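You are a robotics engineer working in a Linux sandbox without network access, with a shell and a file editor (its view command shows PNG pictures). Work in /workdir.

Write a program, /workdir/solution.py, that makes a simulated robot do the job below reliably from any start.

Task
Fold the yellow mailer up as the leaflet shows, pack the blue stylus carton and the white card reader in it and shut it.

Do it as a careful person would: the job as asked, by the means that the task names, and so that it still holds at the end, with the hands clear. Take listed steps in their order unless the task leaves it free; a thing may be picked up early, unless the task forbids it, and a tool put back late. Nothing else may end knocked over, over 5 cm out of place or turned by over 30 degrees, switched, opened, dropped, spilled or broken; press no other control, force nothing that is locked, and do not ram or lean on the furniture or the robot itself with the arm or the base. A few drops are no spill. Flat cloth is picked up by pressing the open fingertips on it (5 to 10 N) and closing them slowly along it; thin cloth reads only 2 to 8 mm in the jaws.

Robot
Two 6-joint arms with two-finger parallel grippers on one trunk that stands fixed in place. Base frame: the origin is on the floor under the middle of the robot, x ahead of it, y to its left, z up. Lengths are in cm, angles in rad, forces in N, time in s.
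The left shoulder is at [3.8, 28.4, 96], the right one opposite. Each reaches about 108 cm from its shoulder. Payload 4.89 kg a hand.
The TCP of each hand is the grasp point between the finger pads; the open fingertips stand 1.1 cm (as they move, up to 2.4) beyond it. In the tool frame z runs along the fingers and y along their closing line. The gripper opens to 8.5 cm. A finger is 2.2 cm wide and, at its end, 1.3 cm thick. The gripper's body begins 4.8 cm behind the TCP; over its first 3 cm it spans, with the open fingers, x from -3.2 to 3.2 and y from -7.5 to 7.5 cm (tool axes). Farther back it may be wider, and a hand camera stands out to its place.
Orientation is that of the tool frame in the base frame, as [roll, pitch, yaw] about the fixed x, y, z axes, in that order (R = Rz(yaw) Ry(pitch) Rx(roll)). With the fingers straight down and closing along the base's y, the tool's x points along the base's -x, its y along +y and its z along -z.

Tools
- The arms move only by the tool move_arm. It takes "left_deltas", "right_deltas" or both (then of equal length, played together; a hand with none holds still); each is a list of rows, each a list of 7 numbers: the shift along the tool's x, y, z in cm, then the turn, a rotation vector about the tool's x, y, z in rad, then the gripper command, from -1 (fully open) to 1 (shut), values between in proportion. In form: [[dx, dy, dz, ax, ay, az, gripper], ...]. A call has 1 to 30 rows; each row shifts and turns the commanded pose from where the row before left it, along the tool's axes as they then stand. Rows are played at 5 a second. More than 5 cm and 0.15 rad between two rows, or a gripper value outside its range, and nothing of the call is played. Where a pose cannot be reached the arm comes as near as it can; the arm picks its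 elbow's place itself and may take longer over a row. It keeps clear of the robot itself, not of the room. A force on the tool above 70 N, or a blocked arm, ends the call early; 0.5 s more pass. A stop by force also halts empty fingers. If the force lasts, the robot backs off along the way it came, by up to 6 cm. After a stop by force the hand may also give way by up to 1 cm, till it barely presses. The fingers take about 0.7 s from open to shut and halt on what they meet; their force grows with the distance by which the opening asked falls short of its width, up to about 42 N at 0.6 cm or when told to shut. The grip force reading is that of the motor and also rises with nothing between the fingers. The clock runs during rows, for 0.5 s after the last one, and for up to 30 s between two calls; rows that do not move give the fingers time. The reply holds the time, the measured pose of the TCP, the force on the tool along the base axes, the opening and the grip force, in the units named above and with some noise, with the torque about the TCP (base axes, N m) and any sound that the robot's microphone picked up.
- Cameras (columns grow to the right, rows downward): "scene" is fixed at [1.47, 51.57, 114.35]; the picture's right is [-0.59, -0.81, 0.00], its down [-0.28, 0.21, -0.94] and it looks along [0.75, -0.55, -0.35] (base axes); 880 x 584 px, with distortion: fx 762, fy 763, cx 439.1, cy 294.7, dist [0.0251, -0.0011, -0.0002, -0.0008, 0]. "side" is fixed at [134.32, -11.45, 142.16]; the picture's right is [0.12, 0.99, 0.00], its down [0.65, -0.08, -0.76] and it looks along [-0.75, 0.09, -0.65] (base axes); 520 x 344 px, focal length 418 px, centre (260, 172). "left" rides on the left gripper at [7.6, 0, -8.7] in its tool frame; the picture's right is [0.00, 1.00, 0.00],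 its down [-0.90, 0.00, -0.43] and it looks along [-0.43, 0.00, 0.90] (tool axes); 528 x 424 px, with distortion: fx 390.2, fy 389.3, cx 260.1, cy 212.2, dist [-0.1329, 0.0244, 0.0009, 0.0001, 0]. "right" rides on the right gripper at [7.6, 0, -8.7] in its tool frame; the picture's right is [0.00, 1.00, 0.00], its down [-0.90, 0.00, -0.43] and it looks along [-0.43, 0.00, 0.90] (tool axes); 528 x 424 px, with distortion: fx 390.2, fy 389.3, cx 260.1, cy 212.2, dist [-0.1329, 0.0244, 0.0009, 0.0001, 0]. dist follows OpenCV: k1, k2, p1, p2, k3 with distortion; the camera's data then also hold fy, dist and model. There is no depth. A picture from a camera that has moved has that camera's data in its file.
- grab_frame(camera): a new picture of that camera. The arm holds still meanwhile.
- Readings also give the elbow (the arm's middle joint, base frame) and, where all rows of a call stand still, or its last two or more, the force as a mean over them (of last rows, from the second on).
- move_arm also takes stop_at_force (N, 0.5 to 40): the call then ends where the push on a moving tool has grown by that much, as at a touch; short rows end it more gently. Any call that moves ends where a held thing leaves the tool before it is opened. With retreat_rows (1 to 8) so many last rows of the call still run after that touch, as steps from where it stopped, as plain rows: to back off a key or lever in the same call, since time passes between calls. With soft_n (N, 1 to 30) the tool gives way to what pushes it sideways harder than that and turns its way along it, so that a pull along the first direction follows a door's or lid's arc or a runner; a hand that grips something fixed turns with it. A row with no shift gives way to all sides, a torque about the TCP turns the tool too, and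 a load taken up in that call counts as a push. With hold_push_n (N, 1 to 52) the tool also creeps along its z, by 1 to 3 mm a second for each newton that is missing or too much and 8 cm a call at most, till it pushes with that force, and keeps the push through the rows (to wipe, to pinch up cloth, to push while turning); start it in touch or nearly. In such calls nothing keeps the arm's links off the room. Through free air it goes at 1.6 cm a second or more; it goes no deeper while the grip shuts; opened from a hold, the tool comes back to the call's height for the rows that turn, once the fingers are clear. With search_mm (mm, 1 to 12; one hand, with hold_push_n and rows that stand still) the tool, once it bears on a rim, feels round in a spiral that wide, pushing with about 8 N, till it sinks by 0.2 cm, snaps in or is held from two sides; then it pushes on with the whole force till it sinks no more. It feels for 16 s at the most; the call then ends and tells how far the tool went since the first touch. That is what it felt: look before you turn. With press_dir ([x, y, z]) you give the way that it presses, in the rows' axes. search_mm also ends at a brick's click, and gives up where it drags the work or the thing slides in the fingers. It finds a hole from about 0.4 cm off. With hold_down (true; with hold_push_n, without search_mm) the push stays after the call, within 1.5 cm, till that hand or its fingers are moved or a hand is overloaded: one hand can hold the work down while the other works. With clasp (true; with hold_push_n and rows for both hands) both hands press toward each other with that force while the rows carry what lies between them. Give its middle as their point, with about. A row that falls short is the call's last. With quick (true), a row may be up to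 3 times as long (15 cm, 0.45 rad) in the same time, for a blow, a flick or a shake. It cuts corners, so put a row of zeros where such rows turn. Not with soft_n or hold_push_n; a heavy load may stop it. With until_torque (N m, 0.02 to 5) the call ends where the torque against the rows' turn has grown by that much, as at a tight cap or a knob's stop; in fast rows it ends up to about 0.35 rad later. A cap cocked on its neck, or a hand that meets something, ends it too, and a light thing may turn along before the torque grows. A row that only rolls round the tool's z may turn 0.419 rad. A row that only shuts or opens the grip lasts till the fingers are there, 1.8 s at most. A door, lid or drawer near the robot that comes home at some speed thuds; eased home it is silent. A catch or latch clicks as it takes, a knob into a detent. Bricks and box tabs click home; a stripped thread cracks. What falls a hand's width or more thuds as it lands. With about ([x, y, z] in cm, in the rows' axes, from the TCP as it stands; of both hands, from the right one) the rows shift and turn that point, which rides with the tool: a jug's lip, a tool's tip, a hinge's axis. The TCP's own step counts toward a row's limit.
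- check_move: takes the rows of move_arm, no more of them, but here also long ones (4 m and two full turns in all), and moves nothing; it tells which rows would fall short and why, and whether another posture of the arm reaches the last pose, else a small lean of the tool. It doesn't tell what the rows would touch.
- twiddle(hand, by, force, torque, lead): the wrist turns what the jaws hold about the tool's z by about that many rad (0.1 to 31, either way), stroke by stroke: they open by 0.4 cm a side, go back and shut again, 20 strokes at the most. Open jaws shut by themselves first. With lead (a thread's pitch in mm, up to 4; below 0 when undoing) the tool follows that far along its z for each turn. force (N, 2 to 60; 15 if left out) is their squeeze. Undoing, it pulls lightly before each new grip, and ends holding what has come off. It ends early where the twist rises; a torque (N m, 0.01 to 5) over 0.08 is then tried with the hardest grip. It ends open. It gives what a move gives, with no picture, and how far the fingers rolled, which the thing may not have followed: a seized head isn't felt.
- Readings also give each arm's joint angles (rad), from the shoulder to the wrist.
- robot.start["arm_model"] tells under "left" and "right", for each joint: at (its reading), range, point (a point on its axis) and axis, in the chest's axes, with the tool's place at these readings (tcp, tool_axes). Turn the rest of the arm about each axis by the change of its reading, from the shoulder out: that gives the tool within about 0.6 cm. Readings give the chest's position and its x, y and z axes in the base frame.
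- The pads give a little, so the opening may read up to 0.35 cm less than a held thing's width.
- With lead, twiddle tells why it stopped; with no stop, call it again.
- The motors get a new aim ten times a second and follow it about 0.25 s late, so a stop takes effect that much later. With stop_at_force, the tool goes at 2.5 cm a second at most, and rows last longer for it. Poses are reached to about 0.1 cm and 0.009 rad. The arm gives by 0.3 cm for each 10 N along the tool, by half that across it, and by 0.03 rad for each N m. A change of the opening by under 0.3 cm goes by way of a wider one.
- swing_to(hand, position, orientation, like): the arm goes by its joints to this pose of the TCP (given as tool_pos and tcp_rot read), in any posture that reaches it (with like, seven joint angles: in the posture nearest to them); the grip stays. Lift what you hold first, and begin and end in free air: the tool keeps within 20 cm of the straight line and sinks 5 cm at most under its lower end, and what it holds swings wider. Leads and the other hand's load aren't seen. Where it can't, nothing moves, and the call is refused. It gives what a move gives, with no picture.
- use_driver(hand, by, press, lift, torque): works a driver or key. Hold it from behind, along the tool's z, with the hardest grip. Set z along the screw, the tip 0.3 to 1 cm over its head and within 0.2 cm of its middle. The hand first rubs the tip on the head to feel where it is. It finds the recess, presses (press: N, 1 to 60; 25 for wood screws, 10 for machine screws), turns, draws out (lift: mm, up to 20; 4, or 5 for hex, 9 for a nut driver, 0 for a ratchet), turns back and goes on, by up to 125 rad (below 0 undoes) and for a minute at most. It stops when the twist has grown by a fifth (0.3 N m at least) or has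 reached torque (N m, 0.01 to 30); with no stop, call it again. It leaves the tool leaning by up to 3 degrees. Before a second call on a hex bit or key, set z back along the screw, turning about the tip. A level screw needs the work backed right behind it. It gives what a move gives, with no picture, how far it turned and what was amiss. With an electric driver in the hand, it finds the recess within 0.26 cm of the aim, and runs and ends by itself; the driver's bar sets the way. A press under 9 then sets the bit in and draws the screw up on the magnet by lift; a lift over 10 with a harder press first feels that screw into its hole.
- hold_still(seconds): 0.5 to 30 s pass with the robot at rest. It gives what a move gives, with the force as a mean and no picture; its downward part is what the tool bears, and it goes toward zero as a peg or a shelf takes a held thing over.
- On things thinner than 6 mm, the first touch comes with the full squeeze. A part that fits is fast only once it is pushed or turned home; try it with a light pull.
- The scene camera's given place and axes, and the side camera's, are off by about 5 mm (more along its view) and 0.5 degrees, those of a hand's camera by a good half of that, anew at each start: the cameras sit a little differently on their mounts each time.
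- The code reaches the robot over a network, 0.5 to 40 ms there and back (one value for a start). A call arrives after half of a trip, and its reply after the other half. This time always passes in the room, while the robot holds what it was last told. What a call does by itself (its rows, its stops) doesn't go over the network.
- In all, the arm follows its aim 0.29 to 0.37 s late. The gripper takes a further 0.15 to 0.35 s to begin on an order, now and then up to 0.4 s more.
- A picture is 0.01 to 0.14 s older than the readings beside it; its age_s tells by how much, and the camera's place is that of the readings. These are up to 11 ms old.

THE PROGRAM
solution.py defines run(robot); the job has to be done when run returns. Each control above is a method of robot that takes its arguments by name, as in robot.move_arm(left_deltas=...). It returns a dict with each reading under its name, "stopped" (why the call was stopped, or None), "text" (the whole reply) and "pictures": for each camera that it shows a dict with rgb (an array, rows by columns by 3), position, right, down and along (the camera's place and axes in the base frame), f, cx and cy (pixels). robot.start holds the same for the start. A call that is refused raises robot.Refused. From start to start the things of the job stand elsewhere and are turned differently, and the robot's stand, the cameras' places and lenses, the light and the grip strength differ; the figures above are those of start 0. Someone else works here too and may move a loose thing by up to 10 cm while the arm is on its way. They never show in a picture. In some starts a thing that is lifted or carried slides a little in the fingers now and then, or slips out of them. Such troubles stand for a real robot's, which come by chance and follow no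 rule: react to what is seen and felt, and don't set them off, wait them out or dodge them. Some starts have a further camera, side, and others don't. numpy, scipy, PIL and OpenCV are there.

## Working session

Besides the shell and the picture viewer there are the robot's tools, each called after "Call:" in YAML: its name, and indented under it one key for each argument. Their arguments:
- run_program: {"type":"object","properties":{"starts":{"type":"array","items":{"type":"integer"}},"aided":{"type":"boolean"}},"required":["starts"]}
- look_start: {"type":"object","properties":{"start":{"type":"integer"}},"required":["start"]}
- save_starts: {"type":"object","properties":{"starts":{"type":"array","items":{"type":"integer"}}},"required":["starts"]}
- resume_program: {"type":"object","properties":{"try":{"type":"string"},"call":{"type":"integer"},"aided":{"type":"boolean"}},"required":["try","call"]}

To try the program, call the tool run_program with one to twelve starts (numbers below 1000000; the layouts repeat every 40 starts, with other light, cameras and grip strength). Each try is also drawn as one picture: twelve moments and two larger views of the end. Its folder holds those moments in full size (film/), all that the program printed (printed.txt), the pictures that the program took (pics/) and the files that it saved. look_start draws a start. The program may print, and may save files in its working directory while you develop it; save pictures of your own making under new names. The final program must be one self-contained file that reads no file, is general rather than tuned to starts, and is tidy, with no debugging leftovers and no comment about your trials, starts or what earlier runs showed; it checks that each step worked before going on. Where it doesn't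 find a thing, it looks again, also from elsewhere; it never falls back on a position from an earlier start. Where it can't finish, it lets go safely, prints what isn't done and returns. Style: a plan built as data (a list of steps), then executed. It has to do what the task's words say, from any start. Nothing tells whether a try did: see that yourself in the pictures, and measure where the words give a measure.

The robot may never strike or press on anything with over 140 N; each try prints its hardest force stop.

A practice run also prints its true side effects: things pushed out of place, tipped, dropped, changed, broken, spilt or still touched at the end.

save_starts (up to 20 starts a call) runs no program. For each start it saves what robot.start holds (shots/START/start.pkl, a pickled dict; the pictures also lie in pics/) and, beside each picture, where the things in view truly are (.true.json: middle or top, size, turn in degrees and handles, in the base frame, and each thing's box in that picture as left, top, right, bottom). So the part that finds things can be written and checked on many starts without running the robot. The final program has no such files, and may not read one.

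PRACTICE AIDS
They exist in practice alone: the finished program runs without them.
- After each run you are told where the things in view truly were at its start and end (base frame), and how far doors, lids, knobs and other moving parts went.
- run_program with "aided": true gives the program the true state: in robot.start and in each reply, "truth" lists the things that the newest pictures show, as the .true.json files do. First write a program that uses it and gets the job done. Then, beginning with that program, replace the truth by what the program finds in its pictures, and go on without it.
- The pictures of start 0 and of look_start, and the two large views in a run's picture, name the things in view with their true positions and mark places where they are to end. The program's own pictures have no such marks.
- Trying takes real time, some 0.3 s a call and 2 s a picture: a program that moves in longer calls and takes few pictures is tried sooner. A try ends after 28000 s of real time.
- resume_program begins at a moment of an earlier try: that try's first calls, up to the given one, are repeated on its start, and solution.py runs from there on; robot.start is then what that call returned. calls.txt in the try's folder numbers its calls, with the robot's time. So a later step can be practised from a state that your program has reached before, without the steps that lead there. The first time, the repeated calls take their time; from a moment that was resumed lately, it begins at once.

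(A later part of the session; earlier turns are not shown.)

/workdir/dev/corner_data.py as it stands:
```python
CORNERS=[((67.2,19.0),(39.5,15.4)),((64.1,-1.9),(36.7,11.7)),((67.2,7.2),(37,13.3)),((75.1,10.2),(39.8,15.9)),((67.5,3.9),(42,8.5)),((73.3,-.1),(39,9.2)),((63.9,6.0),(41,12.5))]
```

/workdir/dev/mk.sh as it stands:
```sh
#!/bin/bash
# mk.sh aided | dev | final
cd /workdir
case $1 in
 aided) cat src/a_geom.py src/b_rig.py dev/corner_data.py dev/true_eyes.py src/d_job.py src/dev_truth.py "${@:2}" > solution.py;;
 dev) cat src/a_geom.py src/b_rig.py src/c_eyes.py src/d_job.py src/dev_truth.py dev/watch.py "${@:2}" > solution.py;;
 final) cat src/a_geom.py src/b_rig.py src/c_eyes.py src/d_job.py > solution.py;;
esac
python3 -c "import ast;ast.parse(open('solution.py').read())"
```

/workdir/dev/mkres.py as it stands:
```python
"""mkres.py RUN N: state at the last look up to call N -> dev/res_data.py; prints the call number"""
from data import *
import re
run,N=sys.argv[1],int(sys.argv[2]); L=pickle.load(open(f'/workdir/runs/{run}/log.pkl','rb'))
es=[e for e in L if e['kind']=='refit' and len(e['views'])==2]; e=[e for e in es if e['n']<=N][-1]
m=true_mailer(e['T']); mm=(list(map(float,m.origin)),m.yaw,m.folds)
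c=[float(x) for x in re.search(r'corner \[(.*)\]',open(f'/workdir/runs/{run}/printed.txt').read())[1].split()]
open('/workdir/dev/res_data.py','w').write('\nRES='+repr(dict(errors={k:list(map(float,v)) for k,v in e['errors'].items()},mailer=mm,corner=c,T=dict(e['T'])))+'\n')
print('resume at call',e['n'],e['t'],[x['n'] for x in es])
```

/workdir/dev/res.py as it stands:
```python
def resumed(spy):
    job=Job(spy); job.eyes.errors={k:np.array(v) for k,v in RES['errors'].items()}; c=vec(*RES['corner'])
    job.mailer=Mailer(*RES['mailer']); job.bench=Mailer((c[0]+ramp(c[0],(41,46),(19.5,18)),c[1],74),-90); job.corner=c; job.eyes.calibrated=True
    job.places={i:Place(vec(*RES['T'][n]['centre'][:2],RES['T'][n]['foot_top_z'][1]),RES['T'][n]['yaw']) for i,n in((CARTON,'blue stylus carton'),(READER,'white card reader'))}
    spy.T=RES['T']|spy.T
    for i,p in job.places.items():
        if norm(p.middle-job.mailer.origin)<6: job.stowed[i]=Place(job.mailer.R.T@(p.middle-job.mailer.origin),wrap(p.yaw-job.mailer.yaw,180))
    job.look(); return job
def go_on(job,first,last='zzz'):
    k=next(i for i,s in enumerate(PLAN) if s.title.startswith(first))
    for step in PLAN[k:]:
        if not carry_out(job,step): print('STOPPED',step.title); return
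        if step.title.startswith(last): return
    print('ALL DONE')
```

```bash
cd /workdir; cat src/a_geom.py src/b_rig.py; nproc
```

```text
"""Fold a roll-end mailer, pack a stylus carton and a card reader in it, and shut it.

The mailer's frame: u across it (to its right), v from the front wall toward the lid, z up
from the table. Lengths are in cm, and angles in degrees unless they go to the robot.
"""
import copy
import functools
import heapq
import itertools
import re
from collections import namedtuple

import cv2
import numpy as np
from scipy.spatial import cKDTree
from scipy.spatial.transform import Rotation

X, Y, Z = np.eye(3)
LEFT, RIGHT = -1, 1
NAME = {LEFT: "left", RIGHT: "right"}


class Failed(Exception):
    """A step cannot be brought to a good end."""


# ---------------------------------------------------------------- geometry

def vec(*values):
    return np.array(values, float)


def norm(v):
    return float(np.linalg.norm(v))


def unit(v):
    return np.asarray(v, float) / norm(v)


def sin(degrees):
    return np.sin(np.radians(degrees))


def cos(degrees):
    return np.cos(np.radians(degrees))


def wrap(degrees, period=360):
    return (degrees + period / 2) % period - period / 2


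def span(start, end, step):
    """Evenly spaced values from start to end, at most step apart."""
    return np.linspace(start, end, max(2, int(np.ceil(abs(end - start) / step)) + 1))


def ramp(x, xs, ys):
    return float(np.interp(x, xs, ys))


def turn(axis, degrees):
    x, y, z = axis
    cross = np.array([[0, -z, y], [z, 0, -x], [-y, x, 0]])
    return np.eye(3) + sin(degrees) * cross + (1 - cos(degrees)) * cross @ cross


def rotvec(matrix):
    return Rotation.from_matrix(matrix).as_rotvec()


def filled(outline):
    """Points about a centimetre apart all over a polygon."""
    outline = np.array(outline, np.float32)
    (left, low), (right, high) = outline.min(axis=0), outline.max(axis=0)
    return np.array([(u, v) for u in span(left, right, 1) for v in span(low, high, 1)
                     if cv2.pointPolygonTest(outline, (float(u), float(v)), True) > -0.3])


# ---------------------------------------------------------------- the gripper

OPEN = 8.5
PAD_WIDTH, PAD_THICK = 2.2, 0.75
UPRIGHT = np.column_stack([-Y, -X, -Z])
CAMERA_PLACE, CAMERA_AXIS = vec(7.6, 0, -8.7), vec(-0.43, 0, 0.90)
Pose = namedtuple("Pose", "p R width")


def tip_reach(width):
    """How far the fingertips stand beyond the TCP at this opening."""
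    return 1.13 + 0.93 * (np.sqrt(5.7 ** 2 - (width / 2 - 0.5) ** 2) - 4.293)


def lean(out=0.0, back=0.0, twist=0.0, side=RIGHT):
    """A tool orientation in the mailer's frame.

    With all at zero the fingers point down and close along u, with the camera to the front.
    The wrist leans out to the given side and back toward the lid; a twist of 90 brings the
    camera round to that side.
    """
    tilt = Rotation.from_rotvec([-back, side * out, 0], degrees=True).as_matrix()
    return tilt @ turn(Z, side * twist) @ UPRIGHT


def tips_at(point, R, width=0.0):
    """The pose with the middle between the fingertips at point."""
    return Pose(np.asarray(point, float) - R[:, 2] * tip_reach(width), R, width)


def tip_extent(R, normal):
    """How far the shut fingertips stand out from their middle, against normal."""
    x, y, z = R.T @ normal
    return abs(x) * PAD_WIDTH / 2 + max(abs(y) * PAD_THICK, abs(y) * 1.3 + z * 0.7)


def tips_on(point, normal, R):
    """The pose in which the shut fingertips just touch a plane at point."""
    return tips_at(point + normal * tip_extent(R, normal), R)


def viewing(point, R, distance):
    """The pose in which the hand's camera looks at point, with the fingers out of its way."""
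    return Pose(point - R @ (distance * CAMERA_AXIS + CAMERA_PLACE), R, OPEN)


def shifted(pose, by):
    return pose._replace(p=pose.p + by)


def opened(pose, width):
    return pose._replace(width=width)


def drawn_back(pose, by):
    return shifted(pose, -by * pose.R[:, 2])


# ---------------------------------------------------------------- the mailer

CARD = 0.28
TRAY_RADIUS = 6.5  # a thing this near the mailer's middle lies in its tray
Panel = namedtuple("Panel", "parent pivot out length outline")


def mirrored(half):
    return half + [(-u, v) for u, v in reversed(half)]


def blank_panels():
    """Each panel as it lies flat: a point of its crease, the way out from there, its outline."""
    notch = [(1.2 * cos(a), -10.85 + 1.2 * sin(a)) for a in (70, 35, 0)]
    round_end = [(5.0 + 2.2 * cos(a), 23.9 + 2.2 * sin(a)) for a in (0, 22, 45, 68, 90)]
    panels = {
        "base": Panel(None, (0, 0), (0, 1), 0, mirrored([(8.83, -5.15), (8.83, 5.15)])),
        "front": Panel("base", (0, -5.15), (0, -1), 5.7,
                       mirrored(notch + [(8.5, -10.85), (8.5, -5.15)])),
        "back": Panel("base", (0, 5.15), (0, 1), 5.8, mirrored([(8.5, 5.15), (8.5, 10.95)])),
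        "lid": Panel("back", (0, 10.95), (0, 1), 9.97, mirrored([(7.72, 10.95), (7.72, 20.92)])),
        "tuck": Panel("lid", (0, 20.92), (0, 1), 5.18, mirrored([(7.2, 20.92)] + round_end)),
    }
    ear = [(8.5, 5.42), (12.85, 5.42), (13.15, 5.72), (13.15, 9.1), (10.8, 10.55), (8.5, 10.7)]
    sides = {
        "front ear": ("front", (8.5, -5.15), 4.65, [(u, -v) for u, v in reversed(ear)]),
        "back ear": ("back", (8.5, 5.15), 4.65, ear),
        "outer": ("base", (8.83, 0), 5.8, [(8.83, -5.2), (14.63, -5.2), (14.63, 5.2), (8.83, 5.2)]),
        "top": ("outer", (14.63, 0), 0.69,
                [(14.63, -4.85), (15.32, -4.85), (15.32, 4.85), (14.63, 4.85)]),
        "inner": ("top", (15.32, 0), 5.48,
                  [(15.32, -4.85), (20.8, -4.5), (20.8, 4.5), (15.32, 4.85)]),
        "wing": ("lid", (7.72, 10.95), 4.78,
                 [(7.72, 11.25), (8.9, 11.6), (10.1, 12.45), (11.3, 13.75), (12.5, 15.5),
                  (12.5, 18.6), (7.72, 20.25)]),
    }
    for side in NAME:
        for name, (parent, (u0, v0), length, outline) in sides.items():
            parent = parent if parent in ("base", "front", "back", "lid") else (parent, side)
            outline = [(side * u, v) for u, v in outline][::side]
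            panels[name, side] = Panel(parent, (side * u0, v0), (side, 0), length, outline)
    return panels


PANELS = blank_panels()
CREASES = list(PANELS)[1:]
PANEL_POINTS = {name: filled(panel.outline) for name, panel in PANELS.items()}


@functools.lru_cache(maxsize=512)
def folding(name, angle):
    """The turn and the shift of a panel about its own crease."""
    panel = PANELS[name]
    pivot = vec(*panel.pivot, CARD / 2)
    fold = turn((panel.out[1], -panel.out[0], 0), angle)
    return fold, pivot - fold @ pivot


class Mailer:
    """Where the mailer lies and how far each crease is folded."""

    def __init__(self, origin, yaw, folds=None):
        self.origin, self.yaw = np.array(origin, float), float(yaw)
        self.R = turn(Z, self.yaw)
        self.folds = dict.fromkeys(CREASES, 0.0) | (folds or {})
        self.placings = {"base": (np.eye(3), np.zeros(3))}

    def refolded(self, folds):
        return Mailer(self.origin, self.yaw, self.folds | folds)

    def point(self, own):
        return self.origin + self.R @ own

    def to_base(self, pose):
        return Pose(self.point(pose.p), self.R @ pose.R, pose.width)

    def to_own(self, pose):
        return Pose(self.R.T @ (pose.p - self.origin), self.R.T @ pose.R, pose.width)

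    def moved(self, dx, dy, dyaw):
        return Mailer(self.origin + (dx, dy, 0), self.yaw + dyaw, self.folds)

    def lies_as(self, other, shift, swing):
        return norm(self.origin - other.origin) < shift and abs(wrap(self.yaw - other.yaw)) < swing

    def placing(self, name):
        """The turn and the shift that take a panel from where it lies flat to where it is."""
        if name not in self.placings:
            R, t = self.placing(PANELS[name].parent)
            fold, shift = folding(name, self.folds[name])
            self.placings[name] = R @ fold, t + R @ shift
        return self.placings[name]

    def spot(self, name, radius, along=0.0):
        """A point on a panel's outer face, radius from its crease, and the normal there."""
        panel = PANELS[name]
        out = vec(*panel.out, 0)
        R, t = self.placing(name)
        flat = vec(*panel.pivot, 0) + radius * out + along * np.abs(out[[1, 0, 2]])
        return R @ flat + t, -R[:, 2]

    def edge(self, name, along):
        """A point of a panel's free edge and the way out along the panel."""
        point = self.spot(name, PANELS[name].length, along)[0]
        return point, unit(point - self.spot(name, 0, along)[0])

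    def footprint(self):
        """Points all over the ground under the mailer, in the base frame."""
        points = []
        for name in PANELS:
            R, t = self.placing(name)
            points.append(PANEL_POINTS[name] @ R[:, :2].T + t)
        return (self.origin + np.vstack(points) @ self.R.T)[:, :2]


# ---------------------------------------------------------------- the things to pack

Item = namedtuple("Item", "name size")
Place = namedtuple("Place", "middle yaw")
CARTON = Item("stylus carton", (13.0, 3.2, 1.7))
READER = Item("card reader", (6.6, 4.2, 1.6))
ITEMS = (CARTON, READER)


def footprint(item, place):
    length, width, _ = item.size
    points = filled(mirrored([(length / 2, -width / 2), (length / 2, width / 2)]))
    return place.middle[:2] + points @ turn(Z, place.yaw)[:2, :2].T


# ---------------------------------------------------------------- moving the arms

FAST, BRISK, SLOW, CREEP = 4.5, 1.5, 0.7, 0.2  # cm a row
ROWS_A_CALL = 30


def between(a, b, share):
    """The pose part of the way from a to b, with the fingertips on a straight line."""
    R = a.R @ Rotation.from_rotvec(share * rotvec(a.R.T @ b.R)).as_matrix()
    tip = (1 - share) * (a.p + 2 * a.R[:, 2]) + share * (b.p + 2 * b.R[:, 2])
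    return Pose(tip - 2 * R[:, 2], R, (1 - share) * a.width + share * b.width)


class Rig:
    """Both arms, driven by poses in the base frame."""

    def __init__(self, robot):
        self.robot = robot
        self.reading = robot.start
        self.aim = {side: self.pose(side) for side in NAME}
        self.clicks = 0  # how many the microphone has picked up
        self.taken_at = None  # while the right hand carries a thing, the pose in which it took it

    def pose(self, side):
        name = NAME[side]
        R = Rotation.from_euler("xyz", self.reading[name + "_tcp_rot"]).as_matrix()
        return Pose(vec(*self.reading[name + "_tool_pos"]), R, self.reading[name + "_width"])

    def has_grip(self):
        """Whether the right hand's fingers still stand as wide as the thing that they took."""
        return abs(self.pose(RIGHT).width - self.taken_at.width + 0.1) < 0.5

    def adopt(self, side):
        """Takes the measured pose of a hand that nothing loads as its commanded pose."""
        self.aim[side] = opened(self.pose(side), self.aim[side].width)

    def row_to(self, side, pose):
        aim = self.aim[side]
        self.aim[side] = pose
        grip = float(np.clip(1 - 2 * pose.width / OPEN, -1, 1))
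        return [*(aim.R.T @ (pose.p - aim.p)).tolist(), *rotvec(aim.R.T @ pose.R).tolist(), grip]

    def subdivide(self, paths, speed):
        """Cuts the hands' paths into steps that are short enough for a row."""
        swing = min(0.14, 0.04 + 0.05 * speed)
        at, steps = dict(self.aim), []
        for goals in zip(*paths.values()):
            goals = dict(zip(paths, goals))
            rows = max(max(norm(goal.p - at[side].p) / speed,
                           norm(rotvec(at[side].R.T @ goal.R)) / swing)
                       for side, goal in goals.items())
            count = max(1, int(np.ceil(rows)))
            steps += [{side: between(at[side], goals[side], (i + 1) / count) for side in paths}
                      for i in range(count)]
            at |= goals
        return steps

    def play(self, paths, speed, **options):
        """Moves along lists of poses, one for each hand; gives why it stopped, or None.

        A stop only because card has left the fingers does not end the move.
        """
        steps, slips = self.subdivide(paths, speed), 0
        while steps:
            now, steps = steps[:ROWS_A_CALL], steps[ROWS_A_CALL:]
            rows = {NAME[side] + "_deltas": [self.row_to(side, step[side]) for step in now]
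                    for side in paths}
            self.reading = self.robot.move_arm(**rows, **options)
            self.clicks += bool(re.search("heard.*click", self.reading["text"]))
            stopped = self.reading["stopped"]
            if not stopped:
                continue
            row = re.search(r"stopped in row (\d+)", self.reading["text"])
            steps = now[int(np.clip(int(row[1]) if row else 1, 1, len(now))) - 1:] + steps
            for side in paths:
                self.aim[side] = opened(self.pose(side), steps[0][side].width)
            slips += 1
            if "left the tool" not in stopped or slips > 4 or self.taken_at:
                return stopped
            steps = self.subdivide({side: [step[side] for step in steps] for side in paths}, speed)
        return None

    def travel(self, paths, speed=FAST, slack=0.6):
        """Moves through free air and comes to rest within slack of the end of the paths."""
        for near in (0.6, slack):
            stopped = self.play({side: path + path[-1:] * 2 for side, path in paths.items()}, speed)
            if stopped:
                raise Failed(stopped)
            for side in paths:
                self.adopt(side)
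            if all(norm(self.aim[side].p - path[-1].p) < near for side, path in paths.items()):
                return
            paths = {side: path[-1:] for side, path in paths.items()}
        raise Failed("a hand cannot get to its goal")

    def feel(self, paths, force, speed=SLOW):
        """Moves until a hand meets this force; tells whether one did."""
        return self.play(paths, speed, stop_at_force=force) is not None

    def push_down(self, side, force, width=None, rows=4, **options):
        """Builds up a downward push where the hand stands."""
        aim = self.aim[side] if width is None else opened(self.aim[side], width)
        self.play({side: [aim] * rows}, CREEP, hold_push_n=force,
                  press_dir=(aim.R.T @ -Z).tolist(), **options)

    def picture(self, side):
        return self.robot.grab_frame(camera=NAME[side])["pictures"][NAME[side]]
2
```

```bash
cd /workdir; export OMP_NUM_THREADS=1; cat dev/x3.py; cat dev/res.py; cat dev/drop.py; cat dev/force.py; cat dev/trace.py; (cd dev; timeout 500 python3 fake.py 8 46.2 15.8 | tail -15; )
```

```text
def _run(robot):
    job=resumed(robot); pick=Job.pick_up; us=[10,12,6.5]
    def pick2(s,*a):
        pick(s,*a)
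        if us: drop_at(job,READER,us.pop(0))
    Job.pick_up=pick2
    go_on(job,'pack the card','pack the card')


def resumed(spy):
    job=Job(spy); job.eyes.errors={k:np.array(v) for k,v in RES['errors'].items()}; c=vec(*RES['corner'])
    job.mailer=Mailer(*RES['mailer']); job.bench=Mailer((c[0]+ramp(c[0],(41,46),(19.5,18)),c[1],74),-90); job.corner=c; job.eyes.calibrated=True
    job.places={i:Place(vec(*RES['T'][n]['centre'][:2],RES['T'][n]['foot_top_z'][1]),RES['T'][n]['yaw']) for i,n in((CARTON,'blue stylus carton'),(READER,'white card reader'))}
    spy.T=RES['T']|spy.T
    for i,p in job.places.items():
        if norm(p.middle-job.mailer.origin)<6: job.stowed[i]=Place(job.mailer.R.T@(p.middle-job.mailer.origin),wrap(p.yaw-job.mailer.yaw,180))
    job.look(); return job
def go_on(job,first,last='zzz'):
    k=next(i for i,s in enumerate(PLAN) if s.title.startswith(first))
    for step in PLAN[k:]:
        if not carry_out(job,step): print('STOPPED',step.title); return
        if step.title.startswith(last): return
    print('ALL DONE')


def drop_at(job,item,u0):
    """carry the item as usual but let it fall at u0"""
    plain=Job.bring_over
    def bring(self,it,v,R,height):
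        Job.bring_over=plain
        self.glance(LEFT); self.carried.add(it)
        goal = opened(tips_at((0, v, CARD + height), R, self.rig.taken_at.width), 0)
        way=[vec(*w) for w in ((21.5, 7 - v, 3), (16.5, 2 - v, 7), (13, -0.7, 7), (0, -.7, 7))]
        at=vec(*[np.interp(-u0,[-w[0] for w in way],[w[k] for w in way]) for k in range(3)])
        self.travel(RIGHT,*(shifted(goal,w) for w in way if u0<w[0]<norm(self.aim(RIGHT).p[:2])+2),shifted(goal,at),speed=3)
        self.stroke(RIGHT,[opened(shifted(goal,at),self.rig.taken_at.width+1.2)]*5)
        self.stroke(RIGHT,[opened(shifted(goal,at+4*Z),self.rig.taken_at.width+1.2)]*2,BRISK)
        self.stroke(RIGHT,[shifted(goal,at+4*Z)]*4)
        self.places[it] = self.places[it]._replace(middle=self.rig.pose(RIGHT).p)
        spy=self.rig.robot; spy.grab_frame(camera='scene'); t=spy.T['blue stylus carton' if it==CARTON else 'white card reader']; m=spy.mailer()
        print('DROPPED',u0,m.R.T@(vec(*t['centre'])-m.origin),wrap(t['yaw']-m.yaw,180),t['tilt'])
        self.check_grip(it)
    Job.bring_over=bring


# ---- DEV: report forces after free moves
def _forces():
    import inspect
    plain=Rig.travel
    def travel(s,paths,*a,**k):
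        plain(s,paths,*a,**k)
        for side in paths:
            f=vec(*s.reading[NAME[side]+'_ft_force'])
            if norm(f)>3.5: print('   FREE-MOVE FORCE',s.robot.n,[(x.function,x.lineno) for x in inspect.stack(0)[1:4] if x.function!='travel'][:1],NAME[side],f.round())
    Rig.travel=travel
_forces()


# ---- DEV: trace chosen actions call by call; wait at the end
def _trace(names):
    on=[]; plain=Rig.play
    def play(s,paths,speed,**o):
        r=plain(s,paths,speed,**o)
        if on and speed<4 and 'yellow mailer' in s.robot.T:
            job=on[-1]; k=list(paths)[0]
            s.robot.show(f"  {NAME[k][0]} F{np.round(job.mailer.R.T@vec(*s.reading[NAME[k]+'_ft_force']))}"+(' STOP' if r else ''))
        return r
    Rig.play=play
    def wrap_(n):
        f=getattr(Job,n)
        def g(job,*a):
            on.append(job)
            try: return f(job,*a)
            finally: on.pop()
        setattr(Job,n,g)
    for n in names: wrap_(n)
_run2=_run
def _run(robot):
    _run2(robot)
    if 'yellow mailer' in robot.T:
        for _ in range(2): robot.hold_still(seconds=30)
        robot.show('after 60 s')
raise the front wall t=134 calls=52 pics=27
raise the back wall t=238 calls=89 pics=32
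turn the right ears in t=283 calls=106 pics=35
turn the left ears in t=328 calls=123 pics=38
roll the left wall over its ears t=413 calls=153 pics=43
roll the right wall over its ears t=479 calls=178 pics=47
pack the stylus carton t=575 calls=223 pics=59
pack the card reader t=604 calls=235 pics=64
fold the tuck flap t=629 calls=245 pics=67
fold the left wing t=668 calls=260 pics=70
fold the right wing t=706 calls=275 pics=73
see that the carton is clear of the flaps t=735 calls=290 pics=78
tuck the lid in t=772 calls=304 pics=81
The mailer is folded, packed and shut.
GAPS pry 429 left stretch 1.3; raise_back 515 left stretch 1.9; overfold 442 left stretch 1.9; set_upright 566 left stretch 1.6; set_upright 569 left stretch 1.6
```

```bash
cd /workdir; export OMP_NUM_THREADS=1; (cd dev; timeout 280 python3 fake.py 13 42.75 19.6 | tail -3;  timeout 280 python3 fake.py 7 35.5 11.7 | tail -3); (cd dev && python3 mkres.py 047_start54 278 | tail -2); cat > dev/x3.py <<'E'
def _run(robot):
    job=resumed(robot)
    go_on(job,'fold the tuck')
E
dev/mk.sh dev dev/res_data.py dev/res.py dev/trace.py dev/force.py dev/x3.py
```

```text
tuck the lid in t=756 calls=294 pics=78
The mailer is folded, packed and shut.
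GAPS calibrate 305 right stretch 1.5; pry/stroke 433 ARMS w2/w2 0.8; pry/stroke 433 ARMS w2/w3 0.4; drag 364 right books 2.0; drag 365 right books 2.0; drag 370 right books 2.0
tuck the lid in t=745 calls=289 pics=77
The mailer is folded, packed and shut.
GAPS 
resume at call 278 701.9 [8, 15, 22, 24, 46, 72, 116, 136, 156, 193, 224, 255, 278, 293, 304, 315, 326]
```

Call:
resume_program:
  try: "047_start54"
  call: 278
  aided: true

```text
start 54: the program ran to its end; ended at 910 s after 91 calls; force stops 0; side effects: none; picture: runs/054_start54/film.png
truly, at the start (base frame, cm): yellow mailer middle [72.5, -3.7, 74.1], turned -47.0 degrees; blue stylus carton middle [102.8, -3.6, 74.8], turned -25.0 degrees; yellow mailer inside top [72.8, -3.5, 74.3], turned -47.0 degrees; white card reader middle [94.9, -10.9, 74.8], turned 53.0 degrees; yellow mailer right front ear middle [73.9, -17.0, 74.1], turned to -0.0 degrees (shut 90.0, open 0.0); yellow mailer left inner wall middle [60.2, 9.6, 74.1], turned to -0.0 degrees (shut 90.0, open 0.0); yellow mailer right inner wall middle [84.8, -17.1, 74.1], turned to -0.0 degrees (shut 90.0, open 0.0); yellow mailer left wall top middle [62.3, 7.3, 74.1], turned to -0.0 degrees (shut 90.0, open 0.0); magnifying glass middle [70.0, -60.1, 82.9], turned -131.0 degrees; yellow mailer right wall top middle [82.6, -14.8, 74.1], turned to -0.0 degrees (shut 90.0, open 0.0); yellow mailer left back ear middle [71.0, 9.5, 74.1], turned to 0.0 degrees (shut 90.0, open 0.0); yellow mailer right outer wall middle [80.4, -12.4, 74.1], turned to -0.0 degrees (shut 90.0, open 0.0); yellow mailer left outer wall middle [64.5, 4.9, 74.1], turned to -0.0 degrees (shut 90.0, open 0.0); yellow mailer left lid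 wing middle [77.6, 14.3, 74.1], turned to 0.0 degrees (shut 90.0, open 0.0); yellow mailer front wall middle [66.6, -9.2, 74.1], turned to 0.0 degrees (shut 90.0, open 0.0); paperback middle [93.1, -63.3, 90.9], turned -135.0 degrees
truly, at the end (base frame, cm): yellow mailer middle [63.7, 10.5, 74.1], turned -87.0 degrees; blue stylus carton middle [62.2, 10.3, 75.1], turned 90.0 degrees; white card reader middle [66.4, 10.6, 75.1], turned 93.0 degrees; yellow mailer right wall top middle [64.1, 2.0, 80.0], turned to 86.7 degrees (shut 90.0, open 0.0); yellow mailer left wall top middle [63.3, 19.0, 80.0], turned to 85.2 degrees (shut 90.0, open 0.0); yellow mailer right front ear middle [60.9, 1.8, 77.2], turned to 89.4 degrees (shut 90.0, open 0.0); yellow mailer left front ear middle [60.1, 18.8, 77.2], turned to 89.4 degrees (shut 90.0, open 0.0); yellow mailer right lid wing middle [64.2, 2.7, 77.6], turned to 88.9 degrees (shut 90.0, open 0.0); yellow mailer right outer wall middle [64.2, 1.6, 77.1], turned to 89.5 degrees (shut 90.0, open 0.0); yellow mailer right inner wall middle [64.1, 2.3, 77.2], turned to 92.5 degrees (shut 90.0, open 0.0); yellow mailer lid middle [63.8, 10.5, 79.7], turned to 91.3 degrees (shut 90.0, open 0.0); yellow mailer left lid wing middle [63.5, 18.2, 77.6], turned to 88.9 degrees (shut 90.0, open 0.0); yellow mailer left outer wall middle [63.3, 19.3, 77.1], turned to 89.5 degrees (shut 90.0, open 0.0); yellow mailer left inner wall middle [63.3, 18.6, 77.2], turned to 94.1 degrees (shut 90.0, open 0.0); yellow mailer front wall middle [58.3, 10.2, 77.0], turned to 83.1 degrees (shut 90.0, open 0.0); yellow mailer tuck flap middle [58.8, 10.2, 76.9], turned to 88.1 degrees (shut 90.0, open 0.0)
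truly, parts that move: yellow mailer right front ear turns from 90 (shut) to 0 (open) degrees: -0 at the start, -0 to 90 on the way, 89.4 at the end; yellow mailer left inner wall turns from 90 (shut) to 0 (open) degrees: -0 at the start, -0 to 94.5 on the way, 94.1 at the end; yellow mailer right inner wall turns from 90 (shut) to 0 (open) degrees: -0 at the start, -0 to 92.5 on the way, 92.5 at the end; yellow mailer left wall top turns from 90 (shut) to 0 (open) degrees: -0 at the start, -0 to 87.9 on the way, 85.2 at the end; yellow mailer right wall top turns from 90 (shut) to 0 (open) degrees: -0 at the start, -0 to 90.3 on the way, 86.7 at the end; yellow mailer left back ear turns from 90 (shut) to 0 (open) degrees: 0 at the start, 0 to 89.9 on the way, 89.4 at the end; yellow mailer right outer wall turns from 90 (shut) to 0 (open) degrees: -0 at the start, -0 to 90.4 on the way, 89.5 at the end; yellow mailer left outer wall turns from 90 (shut) to 0 (open) degrees: -0 at the start, -0 to 90.4 on the way, 89.5 at the end
#2 t706  front=84 back=84 tuck=17 feL=89 beL=89 outerL=89 topL=88 innerL=91 feR=89 beR=89 outerR=89 topR=90 innerR=89 @ 63.0 11.3 74.1 -87.0 0
#15 t733  tuck=58
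#34 t780  back=87 topL=86 innerL=93 wingL=87 @ 63.3 11.4 74.1 -87.0 0
#53 t828  topR=87 innerR=92 wingR=87 @ 63.6 10.5 74.1 -87.0 0
    stylus [60.5 10.9 76. ] 93.0 own [-0.56 -3.07  2.  ]
    stylus [62.1 10.3 76. ] 90.0 own [ 0.12 -1.51  2.  ]
#91 t910  back=91 lid=91 tuck=88 wingR=89
   eye#91 2 a0.99 d(0.02,0.17,0.00,-0.2) front88/83
ALL DONE
```

```bash
cd /workdir; dev/mk.sh final; cp solution.py dev/sol_055.py; rm -rf dev/src_055; cp -r src dev/src_055; wc -l solution.py
```

```text
1880 solution.py
```

Call:
run_program:
  starts: [58,59,60,61,62,63,64,65,66,67]

```text
start 58: the program ran to its end; ended at 893 s after 364 calls; force stops 0; side effects: none; picture: runs/055_start58/film.png
truly, at the start (base frame, cm): yellow mailer middle [68.4, 15.7, 74.1], turned -81.0 degrees; blue stylus carton middle [96.3, -0.2, 74.8], turned -76.0 degrees; yellow mailer inside top [68.8, 15.7, 74.3], turned -81.0 degrees; white card reader middle [85.4, -9.8, 74.8], turned 13.0 degrees; yellow mailer left inner wall middle [65.6, 33.6, 74.1], turned to -0.0 degrees (shut 90.0, open 0.0); yellow mailer left wall top middle [66.1, 30.5, 74.1], turned to -0.0 degrees (shut 90.0, open 0.0); yellow mailer left outer wall middle [66.6, 27.3, 74.1], turned to -0.0 degrees (shut 90.0, open 0.0); yellow mailer left back ear middle [74.5, 27.5, 74.1], turned to 0.0 degrees (shut 90.0, open 0.0); yellow mailer left front ear middle [58.9, 25.0, 74.1], turned to -0.0 degrees (shut 90.0, open 0.0); yellow mailer left lid wing middle [82.6, 27.9, 74.1], turned to 0.0 degrees (shut 90.0, open 0.0); yellow mailer right front ear middle [62.3, 3.8, 74.1], turned to -0.0 degrees (shut 90.0, open 0.0); yellow mailer right inner wall middle [71.3, -2.2, 74.1], turned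 to -0.0 degrees (shut 90.0, open 0.0); yellow mailer right wall top middle [70.8, 0.9, 74.1], turned to -0.0 degrees (shut 90.0, open 0.0); leaflet middle [99.4, 35.6, 87.3], turned -41.0 degrees; yellow mailer back wall middle [76.4, 16.9, 74.1], turned to -0.0 degrees (shut 90.0, open 0.0); yellow mailer right outer wall middle [70.3, 4.1, 74.1], turned to -0.0 degrees (shut 90.0, open 0.0)
truly, at the end (base frame, cm): yellow mailer middle [60.2, 14.6, 74.1], turned -89.0 degrees; blue stylus carton middle [58.9, 14.5, 75.1], turned 90.0 degrees; yellow mailer inside top [60.6, 14.6, 74.3], turned -89.0 degrees; white card reader middle [62.9, 14.4, 75.1], turned 90.0 degrees; yellow mailer right wall top middle [60.3, 6.1, 80.0], turned to 87.6 degrees (shut 90.0, open 0.0); yellow mailer left wall top middle [60.1, 23.1, 79.9], turned to 93.3 degrees (shut 90.0, open 0.0); yellow mailer right front ear middle [57.1, 6.1, 77.1], turned to 89.4 degrees (shut 90.0, open 0.0); yellow mailer left front ear middle [57.0, 23.1, 77.1], turned to 89.4 degrees (shut 90.0, open 0.0); yellow mailer right lid wing middle [60.4, 6.9, 77.6], turned to 88.9 degrees (shut 90.0, open 0.0); yellow mailer right outer wall middle [60.3, 5.7, 77.1], turned to 89.5 degrees (shut 90.0, open 0.0); yellow mailer right inner wall middle [60.3, 6.5, 77.2], turned to 91.7 degrees (shut 90.0, open 0.0); yellow mailer left lid wing middle [60.3, 22.3, 77.6], turned to 88.9 degrees (shut 90.0, open 0.0); yellow mailer left outer wall middle [60.1, 23.4, 77.1], turned to 89.5 degrees (shut 90.0, open 0.0); yellow mailer left inner wall middle [60.1, 22.7, 77.1], turned to 86.0 degrees (shut 90.0, open 0.0); yellow mailer lid middle [60.3, 14.6, 79.7], turned to 91.5 degrees (shut 90.0, open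 0.0); yellow mailer right back ear middle [63.1, 6.1, 76.9], turned to 89.4 degrees (shut 90.0, open 0.0)
truly, parts that move: yellow mailer left inner wall turns from 90 (shut) to 0 (open) degrees: -0 at the start, -0.1 to 134.8 on the way, 86 at the end; yellow mailer left wall top turns from 90 (shut) to 0 (open) degrees: -0 at the start, -0 to 94.5 on the way, 93.3 at the end; yellow mailer left outer wall turns from 90 (shut) to 0 (open) degrees: -0 at the start, -0.1 to 90.5 on the way, 89.5 at the end; yellow mailer left back ear turns from 90 (shut) to 0 (open) degrees: 0 at the start, -21.3 to 156 on the way, 89.5 at the end; yellow mailer left front ear turns from 90 (shut) to 0 (open) degrees: -0 at the start, -64.8 to 159 on the way, 89.4 at the end; yellow mailer left lid wing turns from 90 (shut) to 0 (open) degrees: 0 at the start, 0 to 148.4 on the way, 88.9 at the end; yellow mailer right front ear turns from 90 (shut) to 0 (open) degrees: -0 at the start, -64.8 to 154.1 on the way, 89.4 at the end; yellow mailer right inner wall turns from 90 (shut) to 0 (open) degrees: -0 at the start, -0 to 139 on the way, 91.7 at the end
The mailer is folded, packed and shut.

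start 59: the program ran to its end; ended at 935 s after 390 calls; force stops 0; side effects: none; picture: runs/055_start59/film.png
truly, at the start (base frame, cm): yellow mailer middle [68.9, 11.8, 74.1], turned -23.0 degrees; blue stylus carton middle [99.7, -1.2, 74.8], turned 143.0 degrees; yellow mailer inside top [69.1, 12.2, 74.3], turned -23.0 degrees; white card reader middle [100.2, -12.8, 74.8], turned -29.0 degrees; yellow mailer left lid wing middle [66.0, 30.4, 74.1], turned to 0.0 degrees (shut 90.0, open 0.0); yellow mailer left back ear middle [62.0, 23.3, 74.1], turned to 0.0 degrees (shut 90.0, open 0.0); yellow mailer left inner wall middle [52.2, 18.9, 74.1], turned to -0.0 degrees (shut 90.0, open 0.0); yellow mailer left wall top middle [55.1, 17.6, 74.1], turned to -0.0 degrees (shut 90.0, open 0.0); yellow mailer left outer wall middle [58.1, 16.4, 74.1], turned to -0.0 degrees (shut 90.0, open 0.0); yellow mailer lid middle [75.1, 26.6, 74.1], turned to -0.0 degrees (shut 90.0, open 0.0); yellow mailer back wall middle [72.0, 19.3, 74.1], turned to -0.0 degrees (shut 90.0, open 0.0); yellow mailer tuck flap middle [78.0, 33.5, 74.1], turned to -0.0 degrees (shut 90.0, open 0.0); yellow mailer left front ear middle [55.9, 8.7, 74.1], turned to -0.0 degrees (shut 90.0, open 0.0); yellow mailer right lid wing middle [84.1, 22.8, 74.1], turned to 0.0 degrees (shut 90.0, open 0.0); yellow mailer front wall middle [65.8, 4.4, 74.1], turned to 0.0 degrees (shut 90.0, open 0.0); yellow mailer right back ear middle [81.9, 15.0, 74.1], turned to 0.0 degrees (shut 90.0, open 0.0)
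truly, at the end (base frame, cm): yellow mailer middle [60.4, 14.8, 74.1], turned -88.0 degrees; blue stylus carton middle [58.7, 14.6, 75.1], turned -88.0 degrees; yellow mailer inside top [60.8, 14.8, 74.3], turned -88.0 degrees; white card reader middle [62.8, 14.9, 75.1], turned -87.0 degrees; yellow mailer right wall top middle [60.8, 6.3, 80.0], turned to 87.7 degrees (shut 90.0, open 0.0); yellow mailer left wall top middle [60.0, 23.3, 79.9], turned to 93.5 degrees (shut 90.0, open 0.0); yellow mailer right front ear middle [57.6, 6.2, 77.1], turned to 89.4 degrees (shut 90.0, open 0.0); yellow mailer left front ear middle [56.9, 23.2, 77.1], turned to 89.4 degrees (shut 90.0, open 0.0); yellow mailer right lid wing middle [60.8, 7.1, 77.6], turned to 88.9 degrees (shut 90.0, open 0.0); yellow mailer left lid wing middle [60.2, 22.5, 77.6], turned to 88.9 degrees (shut 90.0, open 0.0); yellow mailer right outer wall middle [60.8, 6.0, 77.1], turned to 89.5 degrees (shut 90.0, open 0.0); yellow mailer left outer wall middle [60.0, 23.7, 77.1], turned to 89.5 degrees (shut 90.0, open 0.0); yellow mailer right inner wall middle [60.7, 6.7, 77.2], turned to 91.6 degrees (shut 90.0, open 0.0); yellow mailer left inner wall middle [60.1, 22.9, 77.1], turned to 85.8 degrees (shut 90.0, open 0.0); yellow mailer lid middle [60.5, 14.8, 79.7], turned to 91.6 degrees (shut 90.0, open 0.0); yellow mailer front wall middle [55.0, 14.6, 77.0], turned to 84.7 degrees (shut 90.0, open 0.0)
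truly, parts that move: yellow mailer left lid wing turns from 90 (shut) to 0 (open) degrees: 0 at the start, 0 to 137.1 on the way, 88.9 at the end; yellow mailer left back ear turns from 90 (shut) to 0 (open) degrees: 0 at the start, -21 to 154.5 on the way, 89.5 at the end; yellow mailer left inner wall turns from 90 (shut) to 0 (open) degrees: -0 at the start, -0 to 132.4 on the way, 85.8 at the end; yellow mailer left wall top turns from 90 (shut) to 0 (open) degrees: -0 at the start, -0.1 to 94.7 on the way, 93.5 at the end; yellow mailer left outer wall turns from 90 (shut) to 0 (open) degrees: -0 at the start, -0 to 90.5 on the way, 89.5 at the end; yellow mailer lid turns from 90 (shut) to 0 (open) degrees: -0 at the start, -1.4 to 91.8 on the way, 91.6 at the end; yellow mailer back wall turns from 90 (shut) to 0 (open) degrees: -0 at the start, -0.1 to 147 on the way, 91 at the end; yellow mailer tuck flap turns from 90 (shut) to 0 (open) degrees: -0 at the start, -2.6 to 117.5 on the way, 87.8 at the end
fold the left wing: the wing has caught on the finger
The mailer is folded, packed and shut.

start 60: the program ran to its end; ended at 898 s after 370 calls; force stops 0; side effects: none; picture: runs/055_start60/film.png
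truly, at the start (base frame, cm): yellow mailer middle [65.0, 2.1, 74.1], turned -21.0 degrees; blue stylus carton middle [97.2, -8.3, 74.8], turned -72.0 degrees; yellow mailer inside top [65.1, 2.5, 74.3], turned -21.0 degrees; white card reader middle [92.0, -20.8, 74.8], turned -73.0 degrees; yellow mailer left lid wing middle [61.4, 20.5, 74.1], turned to 0.0 degrees (shut 90.0, open 0.0); yellow mailer left back ear middle [57.7, 13.3, 74.1], turned to 0.0 degrees (shut 90.0, open 0.0); yellow mailer lid middle [70.6, 17.0, 74.1], turned to -0.0 degrees (shut 90.0, open 0.0); yellow mailer back wall middle [67.8, 9.7, 74.1], turned to -0.0 degrees (shut 90.0, open 0.0); yellow mailer left outer wall middle [54.0, 6.2, 74.1], turned to -0.0 degrees (shut 90.0, open 0.0); yellow mailer tuck flap middle [73.2, 24.1, 74.1], turned to -0.0 degrees (shut 90.0, open 0.0); yellow mailer left wall top middle [51.0, 7.4, 74.1], turned to -0.0 degrees (shut 90.0, open 0.0); yellow mailer left inner wall middle [48.0, 8.5, 74.1], turned to -0.0 degrees (shut 90.0, open 0.0); yellow mailer right lid wing middle [79.8, 13.6, 74.1], turned to 0.0 degrees (shut 90.0, open 0.0); yellow mailer right back ear middle [77.8, 5.7, 74.1], turned to 0.0 degrees (shut 90.0, open 0.0); yellow mailer left front ear middle [52.2, -1.5, 74.1], turned to -0.0 degrees (shut 90.0, open 0.0); magnifying glass middle [66.5, -63.7, 82.9], turned -131.0 degrees
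truly, at the end (base frame, cm): yellow mailer middle [60.1, 6.9, 74.1], turned -91.0 degrees; blue stylus carton middle [58.5, 6.8, 75.1], turned -89.0 degrees; yellow mailer inside top [60.5, 6.9, 74.3], turned -91.0 degrees; white card reader middle [62.6, 7.3, 75.1], turned -91.0 degrees; yellow mailer right wall top middle [60.0, -1.6, 80.0], turned to 87.2 degrees (shut 90.0, open 0.0); yellow mailer left wall top middle [60.2, 15.5, 80.0], turned to 84.0 degrees (shut 90.0, open 0.0); yellow mailer right front ear middle [56.8, -1.5, 77.2], turned to 89.4 degrees (shut 90.0, open 0.0); yellow mailer left front ear middle [57.0, 15.5, 77.2], turned to 89.4 degrees (shut 90.0, open 0.0); yellow mailer right lid wing middle [60.1, -0.8, 77.6], turned to 88.9 degrees (shut 90.0, open 0.0); yellow mailer right outer wall middle [60.0, -1.9, 77.1], turned to 89.5 degrees (shut 90.0, open 0.0); yellow mailer right inner wall middle [60.0, -1.2, 77.2], turned to 92.0 degrees (shut 90.0, open 0.0); yellow mailer left lid wing middle [60.3, 14.7, 77.6], turned to 89.0 degrees (shut 90.0, open 0.0); yellow mailer left outer wall middle [60.2, 15.8, 77.1], turned to 89.5 degrees (shut 90.0, open 0.0); yellow mailer left inner wall middle [60.2, 15.1, 77.2], turned to 95.3 degrees (shut 90.0, open 0.0); yellow mailer lid middle [60.1, 6.9, 79.7], turned to 91.4 degrees (shut 90.0, open 0.0); yellow mailer right back ear middle [62.8, -1.6, 76.9], turned to 89.4 degrees (shut 90.0, open 0.0)
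truly, parts that move: yellow mailer left lid wing turns from 90 (shut) to 0 (open) degrees: 0 at the start, 0 to 146.4 on the way, 89 at the end; yellow mailer left back ear turns from 90 (shut) to 0 (open) degrees: 0 at the start, -21.8 to 156.5 on the way, 89.4 at the end; yellow mailer lid turns from 90 (shut) to 0 (open) degrees: -0 at the start, -2.1 to 91.5 on the way, 91.4 at the end; yellow mailer back wall turns from 90 (shut) to 0 (open) degrees: -0 at the start, -0.1 to 147.1 on the way, 91.2 at the end; yellow mailer left outer wall turns from 90 (shut) to 0 (open) degrees: -0 at the start, -0 to 90.4 on the way, 89.5 at the end; yellow mailer tuck flap turns from 90 (shut) to 0 (open) degrees: -0 at the start, -2.5 to 118.6 on the way, 88 at the end; yellow mailer left wall top turns from 90 (shut) to 0 (open) degrees: -0 at the start, -0 to 88.8 on the way, 84 at the end; yellow mailer left inner wall turns from 90 (shut) to 0 (open) degrees: -0 at the start, -0.1 to 134 on the way, 95.3 at the end
pack the stylus carton: the stylus carton is not where it was seen
The mailer is folded, packed and shut.

start 61: the program ran to its end; ended at 874 s after 366 calls; force stops 0; side effects: none; picture: runs/055_start61/film.png
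truly, at the start (base frame, cm): yellow mailer middle [62.7, -1.0, 74.1], turned -50.0 degrees; blue stylus carton middle [99.2, -1.9, 74.8], turned -47.0 degrees; yellow mailer inside top [63.0, -0.8, 74.3], turned -50.0 degrees; white card reader middle [94.2, -21.8, 74.8], turned -13.0 degrees; yellow mailer left lid wing middle [68.6, 16.8, 74.1], turned to 0.0 degrees (shut 90.0, open 0.0); yellow mailer left back ear middle [61.8, 12.3, 74.1], turned to 0.0 degrees (shut 90.0, open 0.0); yellow mailer tuck flap middle [80.6, 14.1, 74.1], turned to -0.0 degrees (shut 90.0, open 0.0); yellow mailer lid middle [74.9, 9.3, 74.1], turned to -0.0 degrees (shut 90.0, open 0.0); yellow mailer back wall middle [68.9, 4.2, 74.1], turned to -0.0 degrees (shut 90.0, open 0.0); leaflet middle [98.7, 26.3, 87.3], turned -40.0 degrees; yellow mailer left wall top middle [53.0, 10.4, 74.1], turned to -0.0 degrees (shut 90.0, open 0.0); yellow mailer left inner wall middle [51.0, 12.8, 74.1], turned to -0.0 degrees (shut 90.0, open 0.0); yellow mailer left outer wall middle [55.1, 7.9, 74.1], turned to -0.0 degrees (shut 90.0, open 0.0); magnifying glass middle [62.9, -60.1, 82.9], turned -131.0 degrees; yellow mailer right lid wing middle [81.3, 1.8, 74.1], turned to 0.0 degrees (shut 90.0, open 0.0); yellow mailer right front ear middle [63.6, -14.3, 74.1], turned to -0.0 degrees (shut 90.0, open 0.0)
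truly, at the end (base frame, cm): yellow mailer middle [57.9, 10.6, 74.1], turned -88.0 degrees; blue stylus carton middle [56.4, 10.3, 75.1], turned 93.0 degrees; yellow mailer inside top [58.3, 10.6, 74.3], turned -88.0 degrees; white card reader middle [60.6, 10.8, 75.1], turned -88.0 degrees; yellow mailer right wall top middle [58.3, 2.1, 80.0], turned to 85.4 degrees (shut 90.0, open 0.0); yellow mailer left wall top middle [57.6, 19.1, 80.0], turned to 82.8 degrees (shut 90.0, open 0.0); yellow mailer right front ear middle [55.1, 2.0, 77.2], turned to 89.4 degrees (shut 90.0, open 0.0); yellow mailer left front ear middle [54.3, 19.0, 77.2], turned to 89.4 degrees (shut 90.0, open 0.0); yellow mailer right lid wing middle [58.4, 2.9, 77.6], turned to 89.0 degrees (shut 90.0, open 0.0); yellow mailer right outer wall middle [58.3, 1.8, 77.1], turned to 89.5 degrees (shut 90.0, open 0.0); yellow mailer right inner wall middle [58.3, 2.5, 77.2], turned to 93.8 degrees (shut 90.0, open 0.0); yellow mailer left lid wing middle [57.7, 18.3, 77.6], turned to 89.0 degrees (shut 90.0, open 0.0); yellow mailer left outer wall middle [57.6, 19.4, 77.1], turned to 89.5 degrees (shut 90.0, open 0.0); yellow mailer left inner wall middle [57.6, 18.7, 77.2], turned to 96.4 degrees (shut 90.0, open 0.0); yellow mailer lid middle [58.0, 10.6, 79.7], turned to 91.5 degrees (shut 90.0, open 0.0); yellow mailer front wall middle [52.5, 10.4, 77.0], turned to 83.0 degrees (shut 90.0, open 0.0)
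truly, parts that move: yellow mailer left lid wing turns from 90 (shut) to 0 (open) degrees: 0 at the start, 0 to 148 on the way, 89 at the end; yellow mailer left back ear turns from 90 (shut) to 0 (open) degrees: 0 at the start, -23.9 to 154.6 on the way, 89.5 at the end; yellow mailer tuck flap turns from 90 (shut) to 0 (open) degrees: -0 at the start, -3.1 to 112.6 on the way, 87.9 at the end; yellow mailer lid turns from 90 (shut) to 0 (open) degrees: -0 at the start, -2.5 to 91.5 on the way, 91.5 at the end; yellow mailer back wall turns from 90 (shut) to 0 (open) degrees: -0 at the start, -0 to 148 on the way, 91.2 at the end; yellow mailer left wall top turns from 90 (shut) to 0 (open) degrees: -0 at the start, -0 to 86.4 on the way, 82.8 at the end; yellow mailer left inner wall turns from 90 (shut) to 0 (open) degrees: -0 at the start, -0 to 135 on the way, 96.4 at the end; yellow mailer left outer wall turns from 90 (shut) to 0 (open) degrees: -0 at the start, -0 to 90.5 on the way, 89.5 at the end
The mailer is folded, packed and shut.

start 62: the program ran to its end; ended at 940 s after 387 calls; force stops 1, the hardest at 70 N; side effects: none; picture: runs/055_start62/film.png
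truly, at the start (base frame, cm): yellow mailer middle [73.3, 11.4, 74.1], turned -153.0 degrees; blue stylus carton middle [99.4, 2.2, 74.8], turned -115.0 degrees; yellow mailer inside top [73.5, 11.0, 74.3], turned -153.0 degrees; white card reader middle [94.5, -13.4, 74.8], turned -91.0 degrees; yellow mailer front wall middle [69.7, 18.5, 74.1], turned to 0.0 degrees (shut 90.0, open 0.0); yellow mailer left front ear middle [79.3, 23.3, 74.1], turned to -0.0 degrees (shut 90.0, open 0.0); yellow mailer right front ear middle [60.2, 13.6, 74.1], turned to -0.0 degrees (shut 90.0, open 0.0); yellow mailer right lid wing middle [71.7, -7.3, 74.1], turned to 0.0 degrees (shut 90.0, open 0.0); magnifying glass middle [66.5, -56.6, 82.9], turned -131.0 degrees; yellow mailer left outer wall middle [83.8, 16.7, 74.1], turned to -0.0 degrees (shut 90.0, open 0.0); yellow mailer right back ear middle [67.3, -0.5, 74.1], turned to 0.0 degrees (shut 90.0, open 0.0); leaflet middle [97.5, 35.1, 87.3], turned -41.0 degrees; yellow mailer tuck flap middle [83.9, -9.6, 74.1], turned to -0.0 degrees (shut 90.0, open 0.0); yellow mailer left wall top middle [86.7, 18.1, 74.1], turned to -0.0 degrees (shut 90.0, open 0.0); yellow mailer right outer wall middle [62.8, 6.1, 74.1], turned to -0.0 degrees (shut 90.0, open 0.0); yellow mailer left inner wall middle [89.5, 19.5, 74.1], turned to -0.0 degrees (shut 90.0, open 0.0)
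truly, at the end (base frame, cm): yellow mailer middle [61.4, 14.2, 74.1], turned -91.0 degrees; blue stylus carton middle [60.0, 14.0, 75.1], turned -92.0 degrees; yellow mailer inside top [61.8, 14.2, 74.3], turned -91.0 degrees; white card reader middle [63.9, 14.2, 75.1], turned -91.0 degrees; yellow mailer right wall top middle [61.2, 5.6, 80.0], turned to 86.5 degrees (shut 90.0, open 0.0); yellow mailer left wall top middle [61.5, 22.7, 79.9], turned to 93.8 degrees (shut 90.0, open 0.0); yellow mailer right front ear middle [58.1, 5.7, 77.1], turned to 89.4 degrees (shut 90.0, open 0.0); yellow mailer left front ear middle [58.4, 22.7, 77.1], turned to 89.4 degrees (shut 90.0, open 0.0); yellow mailer right lid wing middle [61.4, 6.4, 77.6], turned to 89.1 degrees (shut 90.0, open 0.0); yellow mailer right outer wall middle [61.2, 5.3, 77.1], turned to 89.5 degrees (shut 90.0, open 0.0); yellow mailer right inner wall middle [61.2, 6.0, 77.2], turned to 92.8 degrees (shut 90.0, open 0.0); yellow mailer left lid wing middle [61.6, 21.9, 77.6], turned to 88.9 degrees (shut 90.0, open 0.0); yellow mailer left outer wall middle [61.5, 23.0, 77.1], turned to 89.5 degrees (shut 90.0, open 0.0); yellow mailer left inner wall middle [61.5, 22.3, 77.1], turned to 85.5 degrees (shut 90.0, open 0.0); yellow mailer lid middle [61.4, 14.2, 79.7], turned to 91.8 degrees (shut 90.0, open 0.0); yellow mailer right back ear middle [64.1, 5.6, 76.9], turned to 89.4 degrees (shut 90.0, open 0.0)
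truly, parts that move: yellow mailer front wall turns from 90 (shut) to 0 (open) degrees: 0 at the start, 0 to 158.7 on the way, 85.1 at the end; yellow mailer left front ear turns from 90 (shut) to 0 (open) degrees: -0 at the start, -70.2 to 156.1 on the way, 89.4 at the end; yellow mailer right front ear turns from 90 (shut) to 0 (open) degrees: -0 at the start, -70.2 to 152.3 on the way, 89.4 at the end; yellow mailer right lid wing turns from 90 (shut) to 0 (open) degrees: 0 at the start, 0 to 144.9 on the way, 89.1 at the end; yellow mailer left outer wall turns from 90 (shut) to 0 (open) degrees: -0 at the start, -0 to 90.5 on the way, 89.5 at the end; yellow mailer right back ear turns from 90 (shut) to 0 (open) degrees: 0 at the start, -22.9 to 152.8 on the way, 89.4 at the end; yellow mailer tuck flap turns from 90 (shut) to 0 (open) degrees: -0 at the start, -2 to 113.4 on the way, 87.5 at the end; yellow mailer left wall top turns from 90 (shut) to 0 (open) degrees: -0 at the start, -0 to 95 on the way, 93.8 at the end
raise the front wall: stopped in row 8 (left hand): the force on the tool passed its limit at 70 N (the readings are from after the stop); the commanded pose is now the measured one
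The mailer is folded, packed and shut.

start 63: the program ran to its end; ended at 924 s after 376 calls; force stops 0; side effects: none; picture: runs/055_start63/film.png
truly, at the start (base frame, cm): yellow mailer middle [63.8, 1.5, 74.1], turned -27.0 degrees; blue stylus carton middle [76.3, -19.5, 74.8], turned -44.0 degrees; yellow mailer inside top [64.0, 1.8, 74.3], turned -27.0 degrees; white card reader middle [89.8, -16.6, 74.8], turned -45.0 degrees; yellow mailer left lid wing middle [62.3, 20.2, 74.1], turned to 0.0 degrees (shut 90.0, open 0.0); yellow mailer left back ear middle [57.8, 13.4, 74.1], turned to 0.0 degrees (shut 90.0, open 0.0); yellow mailer lid middle [71.1, 15.7, 74.1], turned to -0.0 degrees (shut 90.0, open 0.0); yellow mailer back wall middle [67.5, 8.7, 74.1], turned to -0.0 degrees (shut 90.0, open 0.0); yellow mailer tuck flap middle [74.5, 22.4, 74.1], turned to -0.0 degrees (shut 90.0, open 0.0); yellow mailer left outer wall middle [53.3, 6.9, 74.1], turned to -0.0 degrees (shut 90.0, open 0.0); yellow mailer left wall top middle [50.4, 8.3, 74.1], turned to -0.0 degrees (shut 90.0, open 0.0); yellow mailer right front ear middle [69.7, -10.5, 74.1], turned to -0.0 degrees (shut 90.0, open 0.0); yellow mailer left inner wall middle [47.6, 9.8, 74.1], turned to -0.0 degrees (shut 90.0, open 0.0); yellow mailer front wall middle [60.1, -5.7, 74.1], turned to 0.0 degrees (shut 90.0, open 0.0); yellow mailer right lid wing middle [79.8, 11.2, 74.1], turned to 0.0 degrees (shut 90.0, open 0.0); yellow mailer right back ear middle [76.9, 3.6, 74.1], turned to 0.0 degrees (shut 90.0, open 0.0)
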